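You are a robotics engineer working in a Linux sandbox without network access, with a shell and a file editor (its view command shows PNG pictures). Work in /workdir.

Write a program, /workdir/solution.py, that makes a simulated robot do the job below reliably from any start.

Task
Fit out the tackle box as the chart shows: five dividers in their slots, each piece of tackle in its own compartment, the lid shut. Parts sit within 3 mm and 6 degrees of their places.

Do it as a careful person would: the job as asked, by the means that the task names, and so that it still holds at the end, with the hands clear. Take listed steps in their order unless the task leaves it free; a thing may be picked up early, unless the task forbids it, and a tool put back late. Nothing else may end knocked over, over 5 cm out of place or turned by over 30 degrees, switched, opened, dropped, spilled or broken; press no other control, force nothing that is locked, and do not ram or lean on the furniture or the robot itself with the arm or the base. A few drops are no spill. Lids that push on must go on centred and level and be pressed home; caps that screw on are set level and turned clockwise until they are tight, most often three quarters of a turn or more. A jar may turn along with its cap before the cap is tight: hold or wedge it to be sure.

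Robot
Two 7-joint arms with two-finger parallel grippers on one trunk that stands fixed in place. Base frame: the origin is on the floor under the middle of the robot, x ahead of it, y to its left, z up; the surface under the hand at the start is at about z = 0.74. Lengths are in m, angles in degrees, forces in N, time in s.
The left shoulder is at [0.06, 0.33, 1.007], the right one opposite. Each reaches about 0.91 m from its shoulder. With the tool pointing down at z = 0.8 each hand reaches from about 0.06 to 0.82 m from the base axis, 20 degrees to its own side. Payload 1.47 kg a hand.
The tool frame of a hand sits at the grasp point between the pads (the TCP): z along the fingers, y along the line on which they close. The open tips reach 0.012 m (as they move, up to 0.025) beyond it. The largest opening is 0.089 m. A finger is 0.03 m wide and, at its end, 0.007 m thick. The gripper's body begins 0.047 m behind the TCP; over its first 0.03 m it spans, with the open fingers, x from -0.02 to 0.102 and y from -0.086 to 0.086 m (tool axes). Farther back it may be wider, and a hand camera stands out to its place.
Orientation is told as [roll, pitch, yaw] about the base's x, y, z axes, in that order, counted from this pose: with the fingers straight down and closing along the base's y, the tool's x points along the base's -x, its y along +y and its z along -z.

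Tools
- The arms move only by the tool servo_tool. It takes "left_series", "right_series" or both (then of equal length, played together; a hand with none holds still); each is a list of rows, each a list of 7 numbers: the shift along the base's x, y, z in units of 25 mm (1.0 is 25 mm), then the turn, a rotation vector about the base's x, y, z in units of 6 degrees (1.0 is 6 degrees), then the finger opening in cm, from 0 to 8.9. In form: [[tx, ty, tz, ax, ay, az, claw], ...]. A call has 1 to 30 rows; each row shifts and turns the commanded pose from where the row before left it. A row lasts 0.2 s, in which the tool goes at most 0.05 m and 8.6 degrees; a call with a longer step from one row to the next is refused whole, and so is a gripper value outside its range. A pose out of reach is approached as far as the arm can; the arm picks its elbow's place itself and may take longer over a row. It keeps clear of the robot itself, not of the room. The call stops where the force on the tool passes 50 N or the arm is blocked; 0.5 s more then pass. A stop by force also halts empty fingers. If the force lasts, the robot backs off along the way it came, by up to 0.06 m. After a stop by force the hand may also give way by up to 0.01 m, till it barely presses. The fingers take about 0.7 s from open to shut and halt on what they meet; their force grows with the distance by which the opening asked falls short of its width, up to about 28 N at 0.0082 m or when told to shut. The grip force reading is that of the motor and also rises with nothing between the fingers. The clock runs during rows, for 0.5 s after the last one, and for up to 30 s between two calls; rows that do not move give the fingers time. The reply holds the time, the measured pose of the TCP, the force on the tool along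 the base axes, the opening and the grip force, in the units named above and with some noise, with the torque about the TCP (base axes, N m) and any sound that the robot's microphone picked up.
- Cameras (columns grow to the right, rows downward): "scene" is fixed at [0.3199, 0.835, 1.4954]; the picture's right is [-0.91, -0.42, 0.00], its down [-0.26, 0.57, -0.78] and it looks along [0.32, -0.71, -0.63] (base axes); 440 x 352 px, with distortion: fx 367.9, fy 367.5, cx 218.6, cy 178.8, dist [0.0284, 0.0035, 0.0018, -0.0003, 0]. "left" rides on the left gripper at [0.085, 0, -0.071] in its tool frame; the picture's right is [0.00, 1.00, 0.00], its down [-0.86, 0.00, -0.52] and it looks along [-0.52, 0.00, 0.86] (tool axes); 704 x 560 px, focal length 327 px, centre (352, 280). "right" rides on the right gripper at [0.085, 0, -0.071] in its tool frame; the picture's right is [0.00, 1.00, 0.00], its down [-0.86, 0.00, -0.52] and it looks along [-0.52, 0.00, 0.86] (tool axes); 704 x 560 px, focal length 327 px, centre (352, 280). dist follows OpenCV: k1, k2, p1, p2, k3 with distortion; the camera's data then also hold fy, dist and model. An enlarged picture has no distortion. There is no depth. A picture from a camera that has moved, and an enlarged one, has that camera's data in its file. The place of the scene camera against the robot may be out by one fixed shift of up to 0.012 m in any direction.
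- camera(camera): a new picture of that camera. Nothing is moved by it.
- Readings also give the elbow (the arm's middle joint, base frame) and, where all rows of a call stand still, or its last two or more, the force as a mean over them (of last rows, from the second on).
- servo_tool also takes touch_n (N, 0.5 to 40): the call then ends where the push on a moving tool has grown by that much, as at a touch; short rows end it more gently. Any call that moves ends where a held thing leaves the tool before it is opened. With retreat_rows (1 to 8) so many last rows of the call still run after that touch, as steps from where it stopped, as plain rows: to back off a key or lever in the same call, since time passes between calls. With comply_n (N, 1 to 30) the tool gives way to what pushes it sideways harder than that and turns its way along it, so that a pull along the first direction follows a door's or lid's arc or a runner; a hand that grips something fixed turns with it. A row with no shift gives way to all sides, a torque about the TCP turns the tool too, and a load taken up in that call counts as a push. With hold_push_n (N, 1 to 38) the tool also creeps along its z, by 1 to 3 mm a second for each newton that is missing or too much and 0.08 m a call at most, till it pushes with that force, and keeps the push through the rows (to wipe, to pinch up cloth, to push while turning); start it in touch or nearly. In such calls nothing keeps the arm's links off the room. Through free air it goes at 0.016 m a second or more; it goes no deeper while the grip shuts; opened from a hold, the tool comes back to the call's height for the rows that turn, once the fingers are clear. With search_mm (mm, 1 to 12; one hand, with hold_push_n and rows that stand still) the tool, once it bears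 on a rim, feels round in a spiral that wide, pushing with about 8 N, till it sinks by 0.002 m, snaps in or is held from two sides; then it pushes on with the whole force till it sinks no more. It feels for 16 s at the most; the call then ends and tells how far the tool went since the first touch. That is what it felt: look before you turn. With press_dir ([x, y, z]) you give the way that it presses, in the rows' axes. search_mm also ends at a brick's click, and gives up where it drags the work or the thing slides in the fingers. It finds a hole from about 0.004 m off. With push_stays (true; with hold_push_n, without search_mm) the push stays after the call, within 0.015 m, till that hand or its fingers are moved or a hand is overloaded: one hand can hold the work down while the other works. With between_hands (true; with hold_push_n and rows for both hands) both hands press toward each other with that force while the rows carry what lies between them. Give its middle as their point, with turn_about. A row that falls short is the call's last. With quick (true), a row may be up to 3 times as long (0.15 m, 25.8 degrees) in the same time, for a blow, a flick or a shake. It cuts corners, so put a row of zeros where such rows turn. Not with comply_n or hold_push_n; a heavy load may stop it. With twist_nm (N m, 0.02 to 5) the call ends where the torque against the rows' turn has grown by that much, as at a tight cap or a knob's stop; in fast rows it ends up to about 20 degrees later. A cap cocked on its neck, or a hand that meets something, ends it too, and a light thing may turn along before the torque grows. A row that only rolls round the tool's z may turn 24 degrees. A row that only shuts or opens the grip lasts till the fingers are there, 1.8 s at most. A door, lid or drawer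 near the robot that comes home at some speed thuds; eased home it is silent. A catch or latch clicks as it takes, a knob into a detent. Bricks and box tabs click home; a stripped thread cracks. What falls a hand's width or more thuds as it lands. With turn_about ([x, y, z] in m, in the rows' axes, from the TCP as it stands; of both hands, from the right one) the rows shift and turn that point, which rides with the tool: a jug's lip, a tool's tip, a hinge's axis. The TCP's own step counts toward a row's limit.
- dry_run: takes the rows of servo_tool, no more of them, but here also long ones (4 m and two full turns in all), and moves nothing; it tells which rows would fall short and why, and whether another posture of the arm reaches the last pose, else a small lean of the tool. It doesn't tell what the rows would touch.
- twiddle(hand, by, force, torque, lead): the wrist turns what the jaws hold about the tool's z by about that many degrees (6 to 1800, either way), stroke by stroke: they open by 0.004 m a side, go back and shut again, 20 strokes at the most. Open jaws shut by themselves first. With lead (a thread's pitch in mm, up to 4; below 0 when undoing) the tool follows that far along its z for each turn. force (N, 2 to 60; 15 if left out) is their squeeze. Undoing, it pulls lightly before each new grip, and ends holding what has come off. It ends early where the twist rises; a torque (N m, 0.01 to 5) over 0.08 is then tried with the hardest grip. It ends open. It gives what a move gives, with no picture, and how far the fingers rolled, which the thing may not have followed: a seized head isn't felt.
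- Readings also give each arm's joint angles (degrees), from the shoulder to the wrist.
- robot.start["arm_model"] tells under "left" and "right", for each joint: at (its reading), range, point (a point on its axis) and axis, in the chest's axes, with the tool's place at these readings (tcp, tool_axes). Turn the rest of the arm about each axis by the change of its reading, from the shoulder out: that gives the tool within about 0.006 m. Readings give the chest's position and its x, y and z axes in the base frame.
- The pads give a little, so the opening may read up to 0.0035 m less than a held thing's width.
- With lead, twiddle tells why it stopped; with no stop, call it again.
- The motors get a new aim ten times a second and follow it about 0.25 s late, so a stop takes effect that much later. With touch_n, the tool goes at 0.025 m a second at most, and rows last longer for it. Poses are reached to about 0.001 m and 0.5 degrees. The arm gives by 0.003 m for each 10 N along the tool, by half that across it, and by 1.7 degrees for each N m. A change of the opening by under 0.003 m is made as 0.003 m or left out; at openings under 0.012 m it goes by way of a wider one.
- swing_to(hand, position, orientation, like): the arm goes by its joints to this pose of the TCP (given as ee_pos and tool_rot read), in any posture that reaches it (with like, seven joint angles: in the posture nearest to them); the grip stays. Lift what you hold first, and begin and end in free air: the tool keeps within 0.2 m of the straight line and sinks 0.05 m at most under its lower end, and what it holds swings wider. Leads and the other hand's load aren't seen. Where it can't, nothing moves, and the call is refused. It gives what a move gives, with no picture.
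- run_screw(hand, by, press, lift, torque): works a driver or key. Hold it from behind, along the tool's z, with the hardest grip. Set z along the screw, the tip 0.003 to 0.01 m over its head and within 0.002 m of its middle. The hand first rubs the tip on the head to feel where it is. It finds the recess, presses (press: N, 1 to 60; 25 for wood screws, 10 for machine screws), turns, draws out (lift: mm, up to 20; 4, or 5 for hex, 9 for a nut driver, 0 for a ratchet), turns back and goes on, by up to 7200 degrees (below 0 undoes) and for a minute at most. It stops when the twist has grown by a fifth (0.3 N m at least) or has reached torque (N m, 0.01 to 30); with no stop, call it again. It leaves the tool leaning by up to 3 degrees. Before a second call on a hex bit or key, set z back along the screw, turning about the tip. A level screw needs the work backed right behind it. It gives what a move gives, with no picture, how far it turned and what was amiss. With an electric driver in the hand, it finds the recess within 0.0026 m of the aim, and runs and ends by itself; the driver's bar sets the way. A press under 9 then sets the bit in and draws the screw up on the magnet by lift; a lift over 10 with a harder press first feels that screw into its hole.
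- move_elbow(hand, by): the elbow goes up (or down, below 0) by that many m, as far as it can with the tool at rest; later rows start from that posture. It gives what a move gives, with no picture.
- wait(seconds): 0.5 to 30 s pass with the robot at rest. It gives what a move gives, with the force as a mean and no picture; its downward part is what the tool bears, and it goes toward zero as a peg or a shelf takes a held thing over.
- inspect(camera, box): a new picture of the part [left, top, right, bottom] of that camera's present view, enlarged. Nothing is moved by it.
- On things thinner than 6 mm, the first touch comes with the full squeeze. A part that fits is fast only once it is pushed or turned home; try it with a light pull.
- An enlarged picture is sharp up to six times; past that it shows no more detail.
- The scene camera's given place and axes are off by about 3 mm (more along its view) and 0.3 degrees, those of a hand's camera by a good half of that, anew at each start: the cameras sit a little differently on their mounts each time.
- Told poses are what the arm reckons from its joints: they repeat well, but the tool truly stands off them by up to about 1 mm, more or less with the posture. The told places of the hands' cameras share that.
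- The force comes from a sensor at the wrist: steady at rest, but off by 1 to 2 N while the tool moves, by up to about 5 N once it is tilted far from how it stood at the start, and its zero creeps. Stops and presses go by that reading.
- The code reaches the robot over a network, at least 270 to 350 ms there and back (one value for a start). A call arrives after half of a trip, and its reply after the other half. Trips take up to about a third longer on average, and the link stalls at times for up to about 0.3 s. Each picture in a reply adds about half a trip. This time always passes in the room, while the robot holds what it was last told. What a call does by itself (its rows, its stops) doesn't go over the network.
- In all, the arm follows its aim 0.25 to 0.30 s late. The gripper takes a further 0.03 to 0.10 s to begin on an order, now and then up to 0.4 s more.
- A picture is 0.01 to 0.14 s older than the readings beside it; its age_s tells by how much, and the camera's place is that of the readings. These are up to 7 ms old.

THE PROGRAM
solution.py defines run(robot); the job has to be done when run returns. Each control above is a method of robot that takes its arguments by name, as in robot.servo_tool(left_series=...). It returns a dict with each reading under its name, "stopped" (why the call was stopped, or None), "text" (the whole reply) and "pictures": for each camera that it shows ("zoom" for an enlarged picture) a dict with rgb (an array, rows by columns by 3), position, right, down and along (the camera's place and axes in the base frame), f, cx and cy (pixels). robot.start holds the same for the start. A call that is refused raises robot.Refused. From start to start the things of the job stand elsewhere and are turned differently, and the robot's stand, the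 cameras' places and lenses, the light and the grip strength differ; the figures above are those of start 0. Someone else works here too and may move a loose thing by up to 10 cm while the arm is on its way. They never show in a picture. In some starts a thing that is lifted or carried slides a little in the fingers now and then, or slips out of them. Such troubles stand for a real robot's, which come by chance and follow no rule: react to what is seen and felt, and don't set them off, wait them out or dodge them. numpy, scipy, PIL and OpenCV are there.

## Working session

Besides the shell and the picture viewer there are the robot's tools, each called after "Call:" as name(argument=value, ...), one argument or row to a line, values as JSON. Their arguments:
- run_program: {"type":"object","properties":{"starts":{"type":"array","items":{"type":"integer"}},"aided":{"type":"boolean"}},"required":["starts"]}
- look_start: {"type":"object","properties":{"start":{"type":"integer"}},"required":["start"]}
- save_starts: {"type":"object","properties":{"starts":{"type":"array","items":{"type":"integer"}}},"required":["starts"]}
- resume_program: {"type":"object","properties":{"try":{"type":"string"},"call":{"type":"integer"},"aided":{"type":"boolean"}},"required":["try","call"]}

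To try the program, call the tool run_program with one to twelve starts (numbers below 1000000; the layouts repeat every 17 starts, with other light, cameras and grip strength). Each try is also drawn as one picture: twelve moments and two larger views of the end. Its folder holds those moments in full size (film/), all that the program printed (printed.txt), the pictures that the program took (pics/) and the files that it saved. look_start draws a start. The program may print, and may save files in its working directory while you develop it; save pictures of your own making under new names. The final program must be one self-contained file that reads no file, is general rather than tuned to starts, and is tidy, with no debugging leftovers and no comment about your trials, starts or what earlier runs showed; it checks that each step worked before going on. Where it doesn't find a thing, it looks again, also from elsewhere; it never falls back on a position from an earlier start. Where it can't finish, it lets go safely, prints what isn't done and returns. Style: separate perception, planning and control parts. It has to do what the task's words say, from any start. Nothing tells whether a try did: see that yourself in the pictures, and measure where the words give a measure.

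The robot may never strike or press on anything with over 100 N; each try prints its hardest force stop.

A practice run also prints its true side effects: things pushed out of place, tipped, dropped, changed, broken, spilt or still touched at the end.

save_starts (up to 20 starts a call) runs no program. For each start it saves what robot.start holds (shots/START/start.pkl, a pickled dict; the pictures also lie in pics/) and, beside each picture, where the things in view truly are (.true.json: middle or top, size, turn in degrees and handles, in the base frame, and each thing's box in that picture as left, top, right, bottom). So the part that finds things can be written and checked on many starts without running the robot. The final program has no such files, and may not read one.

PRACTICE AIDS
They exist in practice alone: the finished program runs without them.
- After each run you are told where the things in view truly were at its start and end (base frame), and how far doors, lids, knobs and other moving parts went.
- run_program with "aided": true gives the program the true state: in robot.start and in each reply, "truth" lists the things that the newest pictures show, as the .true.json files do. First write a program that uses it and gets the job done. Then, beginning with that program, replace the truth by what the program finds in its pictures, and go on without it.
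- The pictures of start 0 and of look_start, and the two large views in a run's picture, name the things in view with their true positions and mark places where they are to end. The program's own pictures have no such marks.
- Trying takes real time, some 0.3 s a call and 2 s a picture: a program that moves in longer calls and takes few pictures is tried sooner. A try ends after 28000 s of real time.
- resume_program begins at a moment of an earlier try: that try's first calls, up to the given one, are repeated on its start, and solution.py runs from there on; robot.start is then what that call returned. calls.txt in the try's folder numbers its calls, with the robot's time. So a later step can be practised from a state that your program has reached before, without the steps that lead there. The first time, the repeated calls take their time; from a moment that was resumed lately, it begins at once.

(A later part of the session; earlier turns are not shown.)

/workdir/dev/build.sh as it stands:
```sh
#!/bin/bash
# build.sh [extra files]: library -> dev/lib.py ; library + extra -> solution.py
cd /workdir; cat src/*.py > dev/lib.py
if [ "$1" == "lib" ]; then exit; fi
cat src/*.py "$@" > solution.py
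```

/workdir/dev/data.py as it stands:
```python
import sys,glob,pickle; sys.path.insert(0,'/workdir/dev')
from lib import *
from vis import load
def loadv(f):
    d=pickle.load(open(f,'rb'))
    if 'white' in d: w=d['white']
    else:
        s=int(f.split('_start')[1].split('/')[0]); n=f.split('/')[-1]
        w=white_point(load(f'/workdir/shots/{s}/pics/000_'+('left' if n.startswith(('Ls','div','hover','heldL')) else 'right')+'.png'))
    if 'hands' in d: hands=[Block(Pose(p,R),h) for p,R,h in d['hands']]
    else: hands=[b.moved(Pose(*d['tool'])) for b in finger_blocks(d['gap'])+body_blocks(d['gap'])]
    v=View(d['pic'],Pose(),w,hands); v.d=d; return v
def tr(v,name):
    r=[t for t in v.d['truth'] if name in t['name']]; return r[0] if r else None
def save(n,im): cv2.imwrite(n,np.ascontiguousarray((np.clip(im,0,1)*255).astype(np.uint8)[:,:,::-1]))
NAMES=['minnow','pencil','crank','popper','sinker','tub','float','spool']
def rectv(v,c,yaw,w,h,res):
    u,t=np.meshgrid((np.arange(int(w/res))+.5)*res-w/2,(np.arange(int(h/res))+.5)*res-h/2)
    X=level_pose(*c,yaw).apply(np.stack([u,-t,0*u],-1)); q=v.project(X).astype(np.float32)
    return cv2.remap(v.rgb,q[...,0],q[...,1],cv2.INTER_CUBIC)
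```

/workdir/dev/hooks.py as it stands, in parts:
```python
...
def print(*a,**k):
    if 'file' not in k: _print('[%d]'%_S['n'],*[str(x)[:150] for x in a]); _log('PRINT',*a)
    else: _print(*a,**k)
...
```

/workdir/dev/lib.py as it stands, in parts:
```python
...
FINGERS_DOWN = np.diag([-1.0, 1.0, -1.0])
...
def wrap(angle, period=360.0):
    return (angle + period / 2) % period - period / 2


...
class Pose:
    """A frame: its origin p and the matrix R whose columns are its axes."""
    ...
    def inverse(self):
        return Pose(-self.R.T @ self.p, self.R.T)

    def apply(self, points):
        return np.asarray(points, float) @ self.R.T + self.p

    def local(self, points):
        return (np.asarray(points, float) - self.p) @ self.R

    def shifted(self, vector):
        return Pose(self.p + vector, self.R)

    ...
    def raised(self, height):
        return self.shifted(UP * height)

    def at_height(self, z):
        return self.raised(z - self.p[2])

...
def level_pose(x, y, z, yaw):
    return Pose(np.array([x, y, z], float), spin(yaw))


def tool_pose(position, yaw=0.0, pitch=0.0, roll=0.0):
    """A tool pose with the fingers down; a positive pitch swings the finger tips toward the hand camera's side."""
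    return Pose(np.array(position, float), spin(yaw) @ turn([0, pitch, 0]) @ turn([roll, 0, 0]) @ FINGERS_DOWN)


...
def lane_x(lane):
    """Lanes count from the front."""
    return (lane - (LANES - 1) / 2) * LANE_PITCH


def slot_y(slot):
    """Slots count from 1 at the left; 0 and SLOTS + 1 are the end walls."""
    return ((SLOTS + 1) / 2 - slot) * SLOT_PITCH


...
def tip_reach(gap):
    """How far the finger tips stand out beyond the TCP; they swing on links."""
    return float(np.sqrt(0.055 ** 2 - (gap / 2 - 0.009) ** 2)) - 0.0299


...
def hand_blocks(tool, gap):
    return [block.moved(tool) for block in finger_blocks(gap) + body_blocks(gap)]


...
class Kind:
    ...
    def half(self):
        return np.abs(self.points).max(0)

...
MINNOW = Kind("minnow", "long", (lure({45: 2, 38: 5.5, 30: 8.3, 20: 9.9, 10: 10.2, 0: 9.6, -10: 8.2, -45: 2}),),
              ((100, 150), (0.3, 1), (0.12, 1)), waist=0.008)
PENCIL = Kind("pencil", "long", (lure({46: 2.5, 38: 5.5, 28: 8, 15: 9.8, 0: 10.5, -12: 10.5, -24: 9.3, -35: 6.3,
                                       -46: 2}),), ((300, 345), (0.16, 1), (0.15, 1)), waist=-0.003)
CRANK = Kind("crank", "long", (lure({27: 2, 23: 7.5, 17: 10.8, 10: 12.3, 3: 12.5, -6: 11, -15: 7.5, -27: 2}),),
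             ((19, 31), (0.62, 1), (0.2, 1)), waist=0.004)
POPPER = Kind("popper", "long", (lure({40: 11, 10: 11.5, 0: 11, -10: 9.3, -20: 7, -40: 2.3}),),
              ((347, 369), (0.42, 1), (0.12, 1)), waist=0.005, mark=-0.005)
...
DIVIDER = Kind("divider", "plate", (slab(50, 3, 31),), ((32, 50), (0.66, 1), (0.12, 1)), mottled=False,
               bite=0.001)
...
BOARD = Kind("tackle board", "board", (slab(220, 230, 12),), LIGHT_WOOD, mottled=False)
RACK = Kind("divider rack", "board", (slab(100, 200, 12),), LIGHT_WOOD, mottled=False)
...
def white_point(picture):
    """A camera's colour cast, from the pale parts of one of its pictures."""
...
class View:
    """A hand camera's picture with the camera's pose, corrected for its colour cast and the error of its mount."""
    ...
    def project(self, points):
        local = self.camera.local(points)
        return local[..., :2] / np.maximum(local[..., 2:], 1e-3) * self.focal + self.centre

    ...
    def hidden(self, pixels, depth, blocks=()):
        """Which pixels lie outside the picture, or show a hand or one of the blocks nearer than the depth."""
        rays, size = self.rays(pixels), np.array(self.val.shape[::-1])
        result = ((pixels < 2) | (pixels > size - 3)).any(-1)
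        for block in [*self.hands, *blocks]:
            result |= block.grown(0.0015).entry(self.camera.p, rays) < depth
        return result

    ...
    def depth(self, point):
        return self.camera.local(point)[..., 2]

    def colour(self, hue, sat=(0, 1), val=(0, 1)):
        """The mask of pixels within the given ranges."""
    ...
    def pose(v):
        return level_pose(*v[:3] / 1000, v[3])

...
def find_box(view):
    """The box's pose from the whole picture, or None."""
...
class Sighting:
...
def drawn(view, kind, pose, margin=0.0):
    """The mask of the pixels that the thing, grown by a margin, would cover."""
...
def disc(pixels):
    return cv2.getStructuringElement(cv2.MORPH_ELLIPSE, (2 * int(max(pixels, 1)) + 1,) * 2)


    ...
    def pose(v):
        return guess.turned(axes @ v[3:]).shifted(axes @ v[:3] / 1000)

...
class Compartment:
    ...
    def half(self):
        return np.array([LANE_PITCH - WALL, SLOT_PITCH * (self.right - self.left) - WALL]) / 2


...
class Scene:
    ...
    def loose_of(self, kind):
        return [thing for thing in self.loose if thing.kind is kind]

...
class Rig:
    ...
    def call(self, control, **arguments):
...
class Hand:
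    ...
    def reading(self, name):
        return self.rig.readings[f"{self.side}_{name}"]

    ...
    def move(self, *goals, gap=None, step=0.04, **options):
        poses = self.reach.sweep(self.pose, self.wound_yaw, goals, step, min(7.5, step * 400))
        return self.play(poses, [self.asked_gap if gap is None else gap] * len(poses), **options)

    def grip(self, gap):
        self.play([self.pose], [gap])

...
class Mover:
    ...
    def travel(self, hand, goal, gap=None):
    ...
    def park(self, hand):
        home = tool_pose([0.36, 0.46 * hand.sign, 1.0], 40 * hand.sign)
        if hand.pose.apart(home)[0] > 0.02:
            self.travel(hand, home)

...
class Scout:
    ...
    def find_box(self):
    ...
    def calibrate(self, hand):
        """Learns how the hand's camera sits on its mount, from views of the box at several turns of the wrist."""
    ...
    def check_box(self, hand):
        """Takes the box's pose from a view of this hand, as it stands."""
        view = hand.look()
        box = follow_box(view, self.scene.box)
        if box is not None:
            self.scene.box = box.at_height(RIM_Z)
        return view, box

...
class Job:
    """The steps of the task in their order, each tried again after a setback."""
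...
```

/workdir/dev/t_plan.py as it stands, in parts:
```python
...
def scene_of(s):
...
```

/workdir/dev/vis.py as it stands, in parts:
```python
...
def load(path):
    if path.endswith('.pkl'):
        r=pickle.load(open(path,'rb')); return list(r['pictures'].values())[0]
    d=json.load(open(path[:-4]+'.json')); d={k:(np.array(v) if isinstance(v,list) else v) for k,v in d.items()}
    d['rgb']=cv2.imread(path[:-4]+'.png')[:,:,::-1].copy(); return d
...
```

```bash
cd /workdir && cat > dev/x2.py <<'EOF'

def run(robot):
    job=Job(robot); sc=job.scene; h=job.rig.right
    job.mover.park(job.rig.left)
    def tru(n):
        for cam in ('right','scene'):
            for t in job.rig.call('camera',camera=cam)['truth']:
                if n in t['name'] and t['size'][0]<.2: return t
    h.move(tool_pose([0.42,-0.3,0.95],-60))
    for n,kind in (('pencil',PENCIL),('crank',CRANK),('popper',POPPER),('minnow',MINNOW)):
        h.move(h.pose.at_height(0.95)); h.move(tool_pose([0.42,{'popper':-0.15,'minnow':-0.4}.get(n,-0.3),0.95],-60))
        t=tru(n); home=level_pose(*t['centre'],t['yaw']+180); w=2*kind.half[1]
        for name,bite,drop,pre,op in (('cur',.0055,.028,None,.004),('low',.002,.021,None,.004),('wide',.002,.021,None,.012),('relax',.002,.021,-.002,.004),('slow',.002,.021,-.002,.0012),('mini',.002,.010,None,.004)):
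            out=[]
            for rep in range(3):
                P=level_pose(*t['centre'],t['yaw']+180); t0=t['tilt']
                yaw=min((P.yaw+k for k in (-360,-180,0,180)),key=lambda y:abs(y+100))
                g=tool_pose(P.apply([kind.waist,0,tip_reach(w)-bite]),yaw)
                h.move(g.raised(0.04),gap=w+0.018); h.move(g,step=0.01); h.grip(0.0); gap=h.gap
                held=h.pose.inverse()@P
                r=(home.raised(drop))@held.inverse()
                h.move(h.pose.raised(drop),r,step=0.012)
                b=tru(n)
                if pre: h.grip(gap+pre)
                h.grip(gap+op); h.rig.call('wait',seconds=0.7)
                t=tru(n); d=home.R.T@(np.array(t['centre'])-b['centre'])*1000
                out.append('%.0f,%.0f y%.0f t%d>%d>%d'%(d[0],d[1],wrap(t['yaw']-b['yaw']),t0,b['tilt'],t['tilt']))
            print(n,name,'%.1f'%(gap*1000),' | '.join(out))
EOF
dev/build.sh dev/x2.py
```

```text
(no output)
```

Call:
run_program(
  starts=[2],
  aided=true,
)

```text
start 2: the program ran to its end; ended at 798 s after 614 calls; force stops 3, the hardest at 50 N; side effects: kit minnow is still touched; picture: runs/010_start2/film.png
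truly, at the start (base frame, m): tackle box middle [0.518, 0.013, 0.758], turned -85.0 degrees; yellow divider middle [0.523, 0.347, 0.767], turned -101.0 degrees; yellow divider middle [0.515, 0.308, 0.767], turned -101.0 degrees; yellow divider middle [0.508, 0.269, 0.767], turned -101.0 degrees; yellow divider middle [0.5, 0.23, 0.767], turned -101.0 degrees; yellow divider middle [0.492, 0.19, 0.767], turned -101.0 degrees; green minnow lure middle [0.434, -0.44, 0.748], turned 11.0 degrees; pink pencil lure middle [0.49, -0.235, 0.76], turned -90.0 degrees; orange crank lure middle [0.48, -0.354, 0.76], turned -90.0 degrees; red popper lure middle [0.379, -0.087, 0.748], turned -86.0 degrees; bell sinker middle [0.533, -0.355, 0.763], turned -90.0 degrees; purple bead tub middle [0.43, -0.183, 0.763], turned -149.0 degrees; white float middle [0.671, -0.182, 0.748], turned 26.0 degrees; blue leader spool middle [0.598, -0.442, 0.748], turned -54.0 degrees; tackle box lid middle [0.652, 0.025, 0.847], turned to 125.0 degrees (shut 0.0, open 125.0); divider board middle [0.508, 0.269, 0.75], turned -101.0 degrees
truly, at the end (base frame, m): tackle box middle [0.518, 0.013, 0.758], turned -85.0 degrees; yellow divider middle [0.523, 0.347, 0.767], turned -101.0 degrees; yellow divider middle [0.515, 0.308, 0.767], turned -101.0 degrees; yellow divider middle [0.508, 0.269, 0.767], turned -101.0 degrees; yellow divider middle [0.5, 0.23, 0.767], turned -101.0 degrees; yellow divider middle [0.492, 0.19, 0.767], turned -101.0 degrees; green minnow lure middle [0.452, -0.422, 0.749], turned -79.0 degrees; pink pencil lure middle [0.512, -0.268, 0.76], turned -75.0 degrees; orange crank lure middle [0.522, -0.385, 0.764], turned -81.0 degrees; red popper lure middle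 [0.379, -0.083, 0.748], turned -81.0 degrees; purple bead tub middle [0.442, -0.213, 0.763], turned -138.0 degrees; white float middle [0.682, -0.181, 0.748], turned 60.0 degrees; blue leader spool middle [0.598, -0.442, 0.748], turned -54.0 degrees; tackle board middle [0.554, -0.286, 0.75], turned -82.0 degrees; divider board middle [0.508, 0.269, 0.75], turned -101.0 degrees; chart middle [0.752, 0.372, 0.873], turned -91.0 degrees
truly, parts that move: tackle box lid turns from 0 (shut) to 125 (open) degrees: 125 at the start, 125 to 125 on the way, 125 at the end
pencil cur 20.8 1,26 y-1 t0>1>90 | 0,-14 y-2 t90>88>0 | 1,-35 y-9 t0>0>143
pencil low 18.4 -0,27 y6 t143>143>137 | -1,-35 y-1 t137>137>43 | 4,-35 y-4 t43>45>180
pencil wide 20.8 -4,-0 y0 t180>179>180 | -1,1 y0 t180>180>180 | 3,-4 y4 t180>180>137
pencil relax 20.8 3,52 y-11 t137>136>0 | -0,1 y5 t0>0>0 | -0,7 y0 t0>0>43
pencil slow 20.8 -3,-27 y-8 t43>43>43 | -1,53 y-8 t43>43>180 | 0,0 y0 t180>180>180
pencil mini 20.8 0,0 y0 t180>180>180 | -1,-0 y0 t180>179>180 | 0,0 y0 t180>179>180
crank cur 24.4 -3,-21 y11 t0>1>180 | 0,0 y0 t180>180>180 | 11,11 y0 t180>179>180
crank low 24.4 1,-3 y5 t180>179>180 | 11,48 y-15 t180>180>0 | 2,1 y3 t0>0>0
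crank wide 24.4 7,2 y-1 t0>1>0 | 7,6 y-20 t0>0>0 | 13,-14 y19 t0>1>38
crank relax 24.4 3,11 y-1 t38>41>0 | 7,13 y-8 t0>1>0 | -1,-2 y-3 t0>1>0
crank slow 16.3 10,-1 y1 t0>1>0 | 5,-7 y-8 t0>1>90 | -1,1 y-1 t90>88>90
crank mini 16.3 -1,-0 y0 t90>90>90 | 0,0 y-1 t90>91>90 | 0,0 y-2 t90>90>90
popper cur 22.3 7,-0 y0 t0>0>0 | 3,13 y31 t0>1>180 | 4,1 y-1 t180>180>180
popper low 19.9 13,-18 y14 t180>180>139 | 1,7 y18 t139>139>139 | 10,-2 y-19 t139>139>180
popper wide 22.3 3,-0 y-1 t180>179>180 | 4,-0 y0 t180>180>180 | 2,1 y3 t180>179>180
popper relax 22.3 10,-1 y0 t180>179>180 | 13,-12 y13 t180>179>180 | 6,-2 y3 t180>177>180
popper slow 22.3 4,3 y1 t180>178>180 | 7,-1 y-1 t180>179>180 | 7,-0 y1 t180>180>180
popper mini 22.3 1,-1 y-1 t180>179>180 | 1,-0 y1 t180>180>180 | 3,-0 y5 t180>179>180
minnow cur 19.6 -6,3 y-3 t0>0>0 | 11,-5 y3 t0>1>0 | 20,0 y-1 t0>0>0
minnow low 14.9 13,-32 y-3 t0>0>180 | 0,0 y0 t180>180>180 | 0,0 y0 t180>180>180
minnow wide 13.9 0,0 y0 t180>180>180 | 0,0 y0 t180>180>180 | 0,0 y0 t180>180>180
minnow relax 13.2 0,0 y0 t180>180>180 | 0,0 y0 t180>180>180 | 0,0 y0 t180>180>180
minnow slow 14.4 0,0 y0 t180>180>180 | 0,0 y0 t180>180>180 | 0,0 y0 t180>180>180
minnow mini 13.9 0,0 y0 t180>180>180 | -2,0 y1 t180>180>180 | -4,1 y-1 t180>180>166
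```

```bash
cd /workdir && cat > dev/x3.py <<'EOF'

def run(robot):
    job=Job(robot); sc=job.scene; h=job.rig.right
    job.mover.park(job.rig.left)
    def tru(n):
        for cam in ('right','scene'):
            for t in job.rig.call('camera',camera=cam)['truth']:
                if n in t['name'] and t['size'][0]<.2: return t
    h.move(tool_pose([0.42,-0.3,0.95],-60))
    for n,kind,edges in (('pencil',PENCIL,(-17,-24,-30,10,17,24)),('crank',CRANK,(-3,-6,-9,-12,-16,12,17)),('popper',POPPER,(-5,-10,-17,-22)),('minnow',MINNOW,(-5,-12,-17,-22,17,24))):
        h.move(h.pose.at_height(0.95)); h.move(tool_pose([0.42,{'popper':-0.15,'minnow':-0.4}.get(n,-0.3),0.95],-60))
        t=tru(n); home=level_pose(*t['centre'],t['yaw']+180)
        if n=='minnow': home=home.shifted([-0.02,-0.03,0])
        for e in edges:
            P=level_pose(*t['centre'],t['yaw']+180); w=2*kind.half[1]
            yaw=min((P.yaw+k for k in (-360,-180,0,180)),key=lambda y:abs(y+100))
            g=tool_pose(P.apply([e/1000+np.sign(e)*0.015,0,tip_reach(w)-0.0055]),yaw)
            h.move(g.raised(0.04),gap=w+0.01); s=h.move(g,step=0.01,touch_n=6); h.grip(0.0); gap=h.gap
            held=h.pose.inverse()@P; out=[]
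            h.move(h.pose.raised(0.02),home.raised(0.02)@held.inverse(),step=0.012)
            for k in range(2):
                b=tru(n); Q=h.pose@held; d=Q.local(b['centre'])*1000
                out.append('%s y%.0f t%d g%.1f'%(d.round(),wrap(b['yaw']+180-Q.yaw),b['tilt'],h.gap*1000))
                if k==0: h.rig.call('wait',seconds=15)
            h.move(home.raised(0.002)@held.inverse(),step=0.006,touch_n=5); h.grip(w+0.006); h.move(h.pose.raised(0.03))
            t=tru(n); d=home.local(t['centre'])*1000
            print(n,e,'gap %.1f'%(gap*1000),bool(s),' | '.join(out),'end',d.round(),'y%.0f t%d'%(wrap(t['yaw']+180-home.yaw),t['tilt']))
EOF
dev/build.sh dev/x3.py
```

```text
(no output)
```

Call:
run_program(
  starts=[2],
  aided=true,
)

```text
start 2: the program ran to its end; ended at 670 s after 267 calls; force stops 0; side effects: none; picture: runs/011_start2/film.png
truly, at the start (base frame, m): tackle box middle [0.518, 0.013, 0.758], turned -85.0 degrees; yellow divider middle [0.523, 0.347, 0.767], turned -101.0 degrees; yellow divider middle [0.515, 0.308, 0.767], turned -101.0 degrees; yellow divider middle [0.508, 0.269, 0.767], turned -101.0 degrees; yellow divider middle [0.5, 0.23, 0.767], turned -101.0 degrees; yellow divider middle [0.492, 0.19, 0.767], turned -101.0 degrees; green minnow lure middle [0.434, -0.44, 0.748], turned 11.0 degrees; pink pencil lure middle [0.49, -0.235, 0.76], turned -90.0 degrees; orange crank lure middle [0.48, -0.354, 0.76], turned -90.0 degrees; red popper lure middle [0.379, -0.087, 0.748], turned -86.0 degrees; bell sinker middle [0.533, -0.355, 0.763], turned -90.0 degrees; purple bead tub middle [0.43, -0.183, 0.763], turned -149.0 degrees; white float middle [0.671, -0.182, 0.748], turned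 26.0 degrees; blue leader spool middle [0.598, -0.442, 0.748], turned -54.0 degrees; tackle box lid middle [0.652, 0.025, 0.847], turned to 125.0 degrees (shut 0.0, open 125.0); divider board middle [0.508, 0.269, 0.75], turned -101.0 degrees
truly, at the end (base frame, m): tackle box middle [0.518, 0.013, 0.758], turned -85.0 degrees; yellow divider middle [0.523, 0.347, 0.767], turned -101.0 degrees; yellow divider middle [0.515, 0.308, 0.767], turned -101.0 degrees; yellow divider middle [0.508, 0.269, 0.767], turned -101.0 degrees; yellow divider middle [0.5, 0.23, 0.767], turned -101.0 degrees; yellow divider middle [0.492, 0.19, 0.767], turned -101.0 degrees; green minnow lure middle [0.417, -0.474, 0.748], turned -1.0 degrees; pink pencil lure middle [0.491, -0.235, 0.76], turned -90.0 degrees; orange crank lure middle [0.441, -0.35, 0.76], turned 98.0 degrees; red popper lure middle [0.379, -0.087, 0.748], turned -85.0 degrees; purple bead tub middle [0.43, -0.183, 0.763], turned -149.0 degrees; white float middle [0.671, -0.182, 0.748], turned 26.0 degrees; tackle board middle [0.515, -0.285, 0.75], turned -90.0 degrees; divider board middle [0.508, 0.269, 0.75], turned -101.0 degrees; chart middle [0.752, 0.372, 0.873], turned -91.0 degrees
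truly, parts that move: tackle box lid turns from 0 (shut) to 125 (open) degrees: 125 at the start, 125 to 125 on the way, 125 at the end
pencil -17 gap 19.2 False [-0.  0. -0.] y-1 t0 g19.2 | [0. 1. 0.] y-1 t0 g19.2 end [ 0. -1.  0.] y0 t0
pencil -24 gap 16.8 False [0. 0. 0.] y0 t0 g16.8 | [0. 0. 0.] y0 t0 g16.8 end [0. 0. 0.] y0 t0
pencil -30 gap 13.9 False [-0.  0.  0.] y0 t0 g13.9 | [-0.  0.  0.] y0 t0 g13.9 end [-1. -0.  0.] y0 t0
pencil 10 gap 18.7 False [-0. -0.  1.] y1 t0 g18.7 | [-0.  0.  0.] y1 t0 g18.7 end [1. 0. 0.] y1 t0
pencil 17 gap 17.3 False [-0.  1.  1.] y1 t0 g17.3 | [-0.  1. -0.] y1 t0 g17.3 end [0. 0. 0.] y1 t0
pencil 24 gap 15.6 False [-0. -1. -0.] y0 t0 g15.6 | [ 0. -1.  0.] y0 t0 g15.6 end [ 0. -1.  0.] y0 t0
crank -3 gap 22.3 False [1. 1. 0.] y-1 t0 g22.3 | [1. 1. 1.] y-1 t0 g22.3 end [1. 1. 0.] y-1 t0
crank -6 gap 21.6 False [1. 1. 1.] y0 t1 g21.6 | [1. 1. 1.] y0 t1 g21.6 end [1. 0. 0.] y0 t0
crank -9 gap 20.4 False [ 0. -0.  0.] y-1 t1 g20.4 | [-0. -0.  0.] y-1 t1 g20.4 end [0. 0. 0.] y0 t0
crank -12 gap 17.3 False [0. 0. 0.] y0 t0 g17.3 | [0. 0. 0.] y0 t0 g17.3 end [1. 0. 0.] y0 t0
crank -16 gap 14.4 False [-0.  1. -0.] y0 t0 g14.4 | [-0.  1.  0.] y0 t0 g14.4 end [-0.  2.  0.] y0 t0
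crank 12 gap 21.1 False [-1.  2.  1.] y-9 t2 g21.1 | [-1.  2.  1.] y-9 t2 g21.1 end [-1.  2.  0.] y-9 t0
crank 17 gap 0.0 False [  4.  40. -20.] y-172 t0 g0.0 | [  4.  40. -20.] y-172 t0 g0.0 end [ 4. 39.  0.] y-172 t0
popper -5 gap 19.2 False [ 0. -1.  0.] y0 t1 g19.2 | [ 0. -1.  1.] y0 t0 g19.2 end [0. 0. 0.] y0 t0
popper -10 gap 17.5 False [ 0. -0.  0.] y1 t0 g17.5 | [ 1. -0.  0.] y1 t0 g17.5 end [0. 0. 0.] y1 t0
popper -17 gap 14.4 False [-0. -0.  1.] y1 t1 g14.4 | [-0. -0.  1.] y1 t1 g14.4 end [0. 0. 0.] y1 t0
popper -22 gap 12.4 False [ 0. -0.  0.] y1 t0 g12.4 | [-0. -0.  0.] y1 t0 g12.4 end [0. 0. 0.] y1 t0
minnow -5 gap 17.5 False [-0.  0.  1.] y0 t0 g17.5 | [-1.  0.  1.] y-0 t0 g17.5 end [0. 1. 0.] y0 t0
minnow -12 gap 15.1 False [-0.  1.  0.] y-2 t0 g15.1 | [-0.  1.  0.] y-2 t0 g15.1 end [-1.  0.  0.] y-2 t0
minnow -17 gap 13.7 False [-0.  1. -0.] y-1 t0 g13.7 | [-0.  1. -0.] y-1 t0 g13.7 end [0. 1. 0.] y-1 t0
minnow -22 gap 12.0 False [-0.  1. -0.] y-2 t0 g12.0 | [-0.  1. -0.] y-2 t0 g12.0 end [0. 0. 0.] y-2 t0
minnow 17 gap 18.4 False [-1.  4.  1.] y-8 t1 g18.4 | [-2.  4.  1.] y-8 t1 g18.4 end [-1.  4.  0.] y-7 t0
minnow 24 gap 16.3 False [-1.  6.  0.] y-12 t0 g16.3 | [-1.  5. -0.] y-12 t0 g16.3 end [-2.  4.  0.] y-12 t0
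```

```bash
cd /workdir && dev/build.sh lib && cat > dev/t_div.py <<'EOF'
import sys; sys.path.insert(0,'dev')
from t_fit import *
def crop(v,p,size=0.05,px=250,im=None):
    im=(np.clip(v.rgb,0,1)*255).astype(np.uint8).copy() if im is None else im; q=v.project(p); r=size*v.focal/v.depth(p); k=px/2/r
    return cv2.warpAffine(im,np.array([[k,0,px/2-k*q[0]],[0,k,px/2-k*q[1]]]),(px,px),flags=cv2.INTER_LINEAR)
if __name__=='__main__':
  A=[];B=[];C=[]
  for n,p in ((48,(.5,.23,.767)),(66,(.508,.269,.767)),(135,(.468,-.029,.76)),(136,(.468,-.029,.76)),(62,(.524,-.061,.76))):
    v=loadv('runs/008_start2/v%03d.pkl'%n); p=np.array(p)
    A.append(crop(v,p)); m=v.colour(*DIVIDER.colour)
    B.append(crop(v,p,im=np.dstack([m*255]*3).astype(np.uint8)))
    C.append(crop(v,p,im=(np.dstack([v.sat,np.clip((v.hue-15)/60,0,1),v.sat*0])*255).astype(np.uint8)))
  save('dev/a.png',np.vstack([np.hstack(A),np.hstack(B),np.hstack(C)])/255)
EOF
python3 dev/t_div.py
```

```text
(no output)
```

View /workdir/dev/a.png

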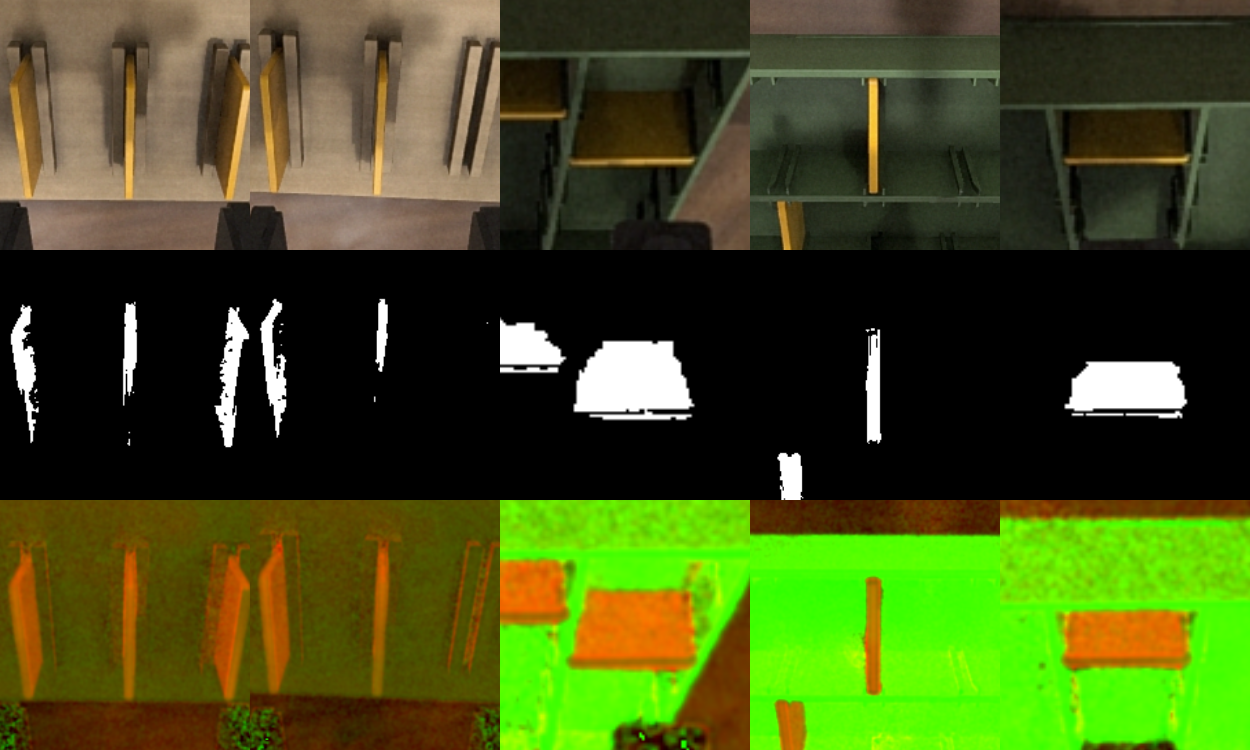

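```bash
cd /workdir && cat dev/vis.py dev/truth.py | head -40; cat > dev/t_col.py <<'EOF'
import sys; sys.path.insert(0,'dev')
from t_plan import *
pc=lambda a,q=(5,50,95):'/'.join('%.2f'%x if abs(x)<3 else '%.0f'%x for x in np.percentile(a,q)) if len(a)>5 else '-'
for s in range(17):
    st=pickle.load(open(f'shots/{s}/start.pkl','rb')); sc=scene_of(s); out=[]
    for side in ('left','right'):
        p=st['pictures'][side]; w=white_point(p)
        ee=Pose(np.array(st[side+'_ee_pos']),Rotation.from_euler('xyz',st[side+'_tool_rot'],degrees=True).as_matrix()@FINGERS_DOWN)
        v=View(p,Pose(),w,hand_blocks(ee,.0888))
        def px(m):
            q=np.argwhere(m)[:,::-1].astype(float); q=q[~v.hidden(q,.25)].astype(int) if len(q) else q.astype(int); return q[:,1],q[:,0]
        if side=='left' and sc.rack:
            D=np.any([drawn(v,DIVIDER,t.pose,.003) for t in sc.loose_of(DIVIDER)],0)
            R=drawn(v,RACK,sc.rack)&~D; R=cv2.erode(R.astype(np.uint8),disc(3))>0; r=px(R)
            if len(r[0])<20: continue
            d=px(cv2.erode((D&(v.sat>np.median(v.sat[r])+.12)).astype(np.uint8),disc(1))>0)
            out.append('div h %s s %s | rack h %s s %s'%(pc(v.hue[d]),pc(v.sat[d]),pc(v.hue[r]),pc(v.sat[r],(5,50,99))))
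        if side=='right' and sc.board:
            r=px(cv2.erode(drawn(v,BOARD,sc.board).astype(np.uint8),disc(5))>0)
            out.append('R board h %s s %s'%(pc(v.hue[r],(25,50,75)),pc(v.sat[r],(25,50,75))))
    print(s,' | '.join(out))
EOF
python3 dev/t_col.py
```

```text
import numpy as np, cv2, pickle, json
def load(path):
    if path.endswith('.pkl'):
        r=pickle.load(open(path,'rb')); return list(r['pictures'].values())[0]
    d=json.load(open(path[:-4]+'.json')); d={k:(np.array(v) if isinstance(v,list) else v) for k,v in d.items()}
    d['rgb']=cv2.imread(path[:-4]+'.png')[:,:,::-1].copy(); return d
def proj(p,X):
    M=np.array([p['right'],p['down'],p['along']]); c=(np.asarray(X)-p['position'])@M.T
    return np.stack([p['f']*c[...,0]/c[...,2]+p['cx'],p['f']*c[...,1]/c[...,2]+p['cy']],-1)
def rect(p,c,yaw,z,w,h,res):
    u,v=np.meshgrid((np.arange(int(w/res))+.5)*res-w/2,(np.arange(int(h/res))+.5)*res-h/2)
    a=np.radians(yaw); X=np.stack([c[0]+u*np.cos(a)+v*np.sin(a),c[1]+u*np.sin(a)-v*np.cos(a),np.full_like(u,z)],-1)
    q=(proj(p,X)-0.5).astype(np.float32)
    return cv2.remap(p['rgb'],q[...,0],q[...,1],cv2.INTER_CUBIC)
def save(n,im): cv2.imwrite(n,np.ascontiguousarray(im[:,:,::-1]))
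import json
def truth(s):
    T={}
    for c in ['scene','left','right']:
        for i,t in enumerate(json.load(open(f'/workdir/shots/{s}/pics/000_{c}.true.json'))['things']):
            T[(t['name'],str(t.get('centre')))]=t
    return list(T.values())
if __name__=='__main__':
  for s in range(17):
    print('---',s)
    nd=0
    for t in truth(s):
        if 'divider'==t['name'].split()[-1]:
            nd+=1
            if nd>1: continue
        print('  ',t['name'],t.get('centre'),t.get('size') if s<1 or 'board' in t['name'] or 'box' in t['name'] or 'div' in t['name'] else '',t.get('yaw'),t.get('tilt'),{a:b for a,b in t.items() if a not in('name','centre','size','yaw','tilt','foot_top_z','box')} or '')
0 div h 34/37/39 s 0.61/0.72/0.84 | rack h 32/33/35 s 0.35/0.38/0.45 | R board h 35/36/36 s 0.35/0.36/0.37
1 div h 33/36/37 s 0.62/0.78/0.90 | rack h 30/31/32 s 0.36/0.40/0.45
2 div h 34/37/39 s 0.62/0.85/0.93 | rack h 30/33/35 s 0.33/0.37/0.43
3 R board h 35/35/36 s 0.29/0.30/0.31
4 R board h 35/35/36 s 0.32/0.33/0.36
5 R board h 35/35/36 s 0.32/0.34/0.36
6 div h 34/37/38 s 0.62/0.78/0.90 | rack h 32/33/34 s 0.34/0.38/0.44
7 div h 32/36/37 s 0.59/0.76/0.93 | rack h 27/29/30 s 0.31/0.36/0.43
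8 div h 35/37/39 s 0.64/0.81/0.93 | rack h 33/34/36 s 0.37/0.42/0.47 | R board h 35/36/37 s 0.37/0.38/0.39
9 div h 35/37/39 s 0.64/0.76/0.90 | rack h 33/34/36 s 0.35/0.40/0.45 | R board h 34/36/36 s 0.35/0.37/0.39
10 R board h 35/35/36 s 0.33/0.34/0.36
11 R board h 34/35/36 s 0.36/0.38/0.40
12 div h 35/37/38 s 0.65/0.79/0.93 | rack h 33/34/36 s 0.38/0.43/0.49
13 R board h 34/35/37 s 0.36/0.38/0.39
14 R board h 35/36/36 s 0.34/0.36/0.37
15 R board h 34/36/37 s 0.36/0.38/0.41
16 div h 35/36/38 s 0.62/0.74/0.86 | rack h 33/34/35 s 0.37/0.40/0.44 | R board h 35/35/36 s 0.34/0.35/0.37
```

```bash
cd /workdir && cat > dev/x4.py <<'EOF'

def run(robot):
    job=Job(robot); sc=job.scene
    job.scout.find_box()
    for h in (job.rig.left,job.rig.right):
        job.scout.calibrate(h); out=[]
        for yaw,lane in ((90,1),(-90,1),(90,0),(-90,0)):
            slot=3-1.5*h.sign
            job.mover.travel(h,tool_pose(sc.box.apply([lane_x(lane),slot_y(slot),0.05]),sc.box.yaw+yaw),0.012)
            job.scout.check_box(h); b=sc.box; top=h.pose
            t=lambda d:tool_pose(b.apply([lane_x(lane),slot_y(slot),tip_reach(.02)-d]),b.yaw+yaw)
            h.move(t(-0.004),step=0.01); s=h.move(t(0.028),step=0.005,touch_n=4); off=b.local(h.pose.p)[0]-lane_x(lane)
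            h.grip(0.027); g=h.gap; f=h.reading('ft_force'); h.grip(0.012)
            h.move(t(-0.01),top,step=0.02); job.scout.check_box(h)
            out.append('gap %.1f off %.1f shift %.1f %s'%(g*1000,off*1000,1000*(b.local(sc.box.apply([0,slot_y(slot),0]))[0]),'S' if s else ''))
        print(h.side,' | '.join(out))
EOF
dev/build.sh dev/x4.py
```

```text
(no output)
```

Call:
run_program(
  starts=[2,5],
  aided=true,
)

```text
start 2: the program ran to its end; ended at 151 s after 81 calls; force stops 0; side effects: none; picture: runs/012_start2/film.png
truly, at the start (base frame, m): tackle box middle [0.518, 0.013, 0.758], turned -85.0 degrees; yellow divider middle [0.523, 0.347, 0.767], turned -101.0 degrees; yellow divider middle [0.515, 0.308, 0.767], turned -101.0 degrees; yellow divider middle [0.508, 0.269, 0.767], turned -101.0 degrees; yellow divider middle [0.5, 0.23, 0.767], turned -101.0 degrees; yellow divider middle [0.492, 0.19, 0.767], turned -101.0 degrees; green minnow lure middle [0.434, -0.44, 0.748], turned 11.0 degrees; pink pencil lure middle [0.49, -0.235, 0.76], turned -90.0 degrees; orange crank lure middle [0.48, -0.354, 0.76], turned -90.0 degrees; red popper lure middle [0.379, -0.087, 0.748], turned -86.0 degrees; bell sinker middle [0.533, -0.355, 0.763], turned -90.0 degrees; purple bead tub middle [0.43, -0.183, 0.763], turned -149.0 degrees; white float middle [0.671, -0.182, 0.748], turned 26.0 degrees; blue leader spool middle [0.598, -0.442, 0.748], turned -54.0 degrees; tackle box lid middle [0.652, 0.025, 0.847], turned to 125.0 degrees (shut 0.0, open 125.0); divider board middle [0.508, 0.269, 0.75], turned -101.0 degrees
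truly, at the end (base frame, m): tackle box middle [0.594, -0.033, 0.758], turned -77.0 degrees; yellow divider middle [0.523, 0.347, 0.767], turned -101.0 degrees; yellow divider middle [0.515, 0.308, 0.767], turned -101.0 degrees; yellow divider middle [0.508, 0.269, 0.767], turned -101.0 degrees; yellow divider middle [0.5, 0.23, 0.767], turned -101.0 degrees; pink pencil lure middle [0.49, -0.235, 0.76], turned -90.0 degrees; red popper lure middle [0.379, -0.087, 0.748], turned -86.0 degrees; purple bead tub middle [0.43, -0.183, 0.763], turned -149.0 degrees; white float middle [0.671, -0.182, 0.748], turned 26.0 degrees; blue leader spool middle [0.598, -0.442, 0.748], turned -54.0 degrees; tackle box lid middle [0.725, -0.002, 0.847], turned to 125.0 degrees (shut 0.0, open 125.0); tackle board middle [0.515, -0.285, 0.75], turned -90.0 degrees; divider board middle [0.508, 0.269, 0.75], turned -101.0 degrees; chart middle [0.752, 0.372, 0.873], turned -91.0 degrees
truly, parts that move: tackle box lid turns from 0 (shut) to 125 (open) degrees: 125 at the start, 125 to 125 on the way, 125 at the end
left gap 23.2 off 0.9 shift -0.1  | gap 23.6 off 0.3 shift 0.2  | gap 23.6 off 0.1 shift -0.9  | gap 24.0 off -0.0 shift -0.1 
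right gap 24.0 off 0.4 shift 0.7  | gap 23.2 off -0.1 shift 0.5  | gap 24.0 off 0.0 shift -0.1  | gap 23.6 off 0.1 shift 0.5

start 5: the program ran to its end; ended at 145 s after 81 calls; force stops 0; side effects: none; picture: runs/012_start5/film.png
truly, at the start (base frame, m): tackle box middle [0.492, 0.032, 0.758], turned -88.0 degrees; yellow divider middle [0.441, 0.376, 0.767], turned -65.0 degrees; yellow divider middle [0.457, 0.339, 0.767], turned -65.0 degrees; yellow divider middle [0.474, 0.303, 0.767], turned -65.0 degrees; yellow divider middle [0.49, 0.267, 0.767], turned -65.0 degrees; yellow divider middle [0.507, 0.23, 0.767], turned -65.0 degrees; green minnow lure middle [0.367, -0.247, 0.76], turned 93.0 degrees; pink pencil lure middle [0.44, -0.185, 0.76], turned -90.0 degrees; orange crank lure middle [0.43, -0.304, 0.76], turned -90.0 degrees; red popper lure middle [0.345, -0.351, 0.758], turned -6.0 degrees; bell sinker middle [0.483, -0.305, 0.763], turned -90.0 degrees; purple bead tub middle [0.516, -0.396, 0.751], turned 0.0 degrees; white float middle [0.554, -0.316, 0.76], turned 60.0 degrees; blue leader spool middle [0.353, -0.074, 0.748], turned -169.0 degrees; tackle box lid middle [0.627, 0.037, 0.847], turned to 125.0 degrees (shut 0.0, open 125.0); tackle board middle [0.465, -0.235, 0.75], turned -90.0 degrees
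truly, at the end (base frame, m): tackle box middle [0.492, 0.032, 0.758], turned -89.0 degrees; yellow divider middle [0.441, 0.376, 0.767], turned -65.0 degrees; green minnow lure middle [0.367, -0.247, 0.76], turned 93.0 degrees; pink pencil lure middle [0.44, -0.185, 0.76], turned -90.0 degrees; orange crank lure middle [0.43, -0.304, 0.76], turned -90.0 degrees; red popper lure middle [0.345, -0.351, 0.758], turned -6.0 degrees; bell sinker middle [0.483, -0.305, 0.763], turned -90.0 degrees; blue leader spool middle [0.353, -0.074, 0.748], turned -169.0 degrees; tackle box lid middle [0.626, 0.036, 0.847], turned to 125.0 degrees (shut 0.0, open 125.0); tackle board middle [0.465, -0.235, 0.75], turned -90.0 degrees; divider board middle [0.474, 0.303, 0.75], turned -65.0 degrees; chart middle [0.719, 0.392, 0.873], turned -77.0 degrees
truly, parts that move: tackle box lid turns from 0 (shut) to 125 (open) degrees: 125 at the start, 125 to 125 on the way, 125 at the end
left gap 23.3 off 0.2 shift -0.4  | gap 23.3 off 0.4 shift 0.7  | gap 23.7 off 0.2 shift -0.2  | gap 23.3 off -0.5 shift 0.3 
right gap 23.7 off 0.1 shift 0.2  | gap 24.1 off -0.7 shift -1.0  | gap 24.4 off -0.2 shift -0.2  | gap 23.7 off 0.0 shift -0.1
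```

```bash
cd /workdir && ls runs/012_start2/film runs/012_start2/pics | head -60 | tr '\n' ' '; cut -c1-150 runs/012_start2/calls.txt | sed -n '1,4p;40,62p'
```

```text
runs/012_start2/film: 00_0s.png 01_14s.png 02_31s.png 03_45s.png 04_60s.png 05_76s.png 06_81s.png 07_94s.png 08_112s.png 09_126s.png 10_142s.png 11_151s.png  runs/012_start2/pics: 000_left.json 000_left.png 000_right.json 000_right.png 000_scene.json 000_scene.png 003_left.json 003_left.png 006_left.json 006_left.png 008_left.json 008_left.png 011_left.json 011_left.png 013_left.json 013_left.png 020_left.json 020_left.png 023_left.json 023_left.png 030_left.json 030_left.png 033_left.json 033_left.png 040_left.json 040_left.png 043_left.json 043_left.png 050_left.json 050_left.png 056_right.json 056_right.png 058_right.json 058_right.png 061_right.json 061_right.png 064_right.json 064_right.png 071_right.json 071_right.png 074_right.json 074_right.png 081_right.json 081_right.png 084_right.json 1 3.0 s servo_tool
2 4.5 s servo_tool
3 4.8 s camera
4 7.1 s servo_tool
40 68.7 s servo_tool
41 69.1 s camera
42 76.1 s servo_tool
43 77.4 s servo_tool
44 81.5 s servo_tool
45 81.8 s camera
46 85.5 s servo_tool
47 85.8 s camera
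48 88.8 s servo_tool
49 89.2 s camera
50 93.9 s servo_tool
51 94.2 s camera
52 97.9 s servo_tool
53 100.2 s servo_tool
54 101.4 s servo_tool
55 102.7 s servo_tool
56 105.1 s servo_tool
57 105.4 s camera
58 111.7 s servo_tool
59 112.0 s camera
60 113.7 s servo_tool
61 116.0 s servo_tool
62 117.2 s servo_tool
```

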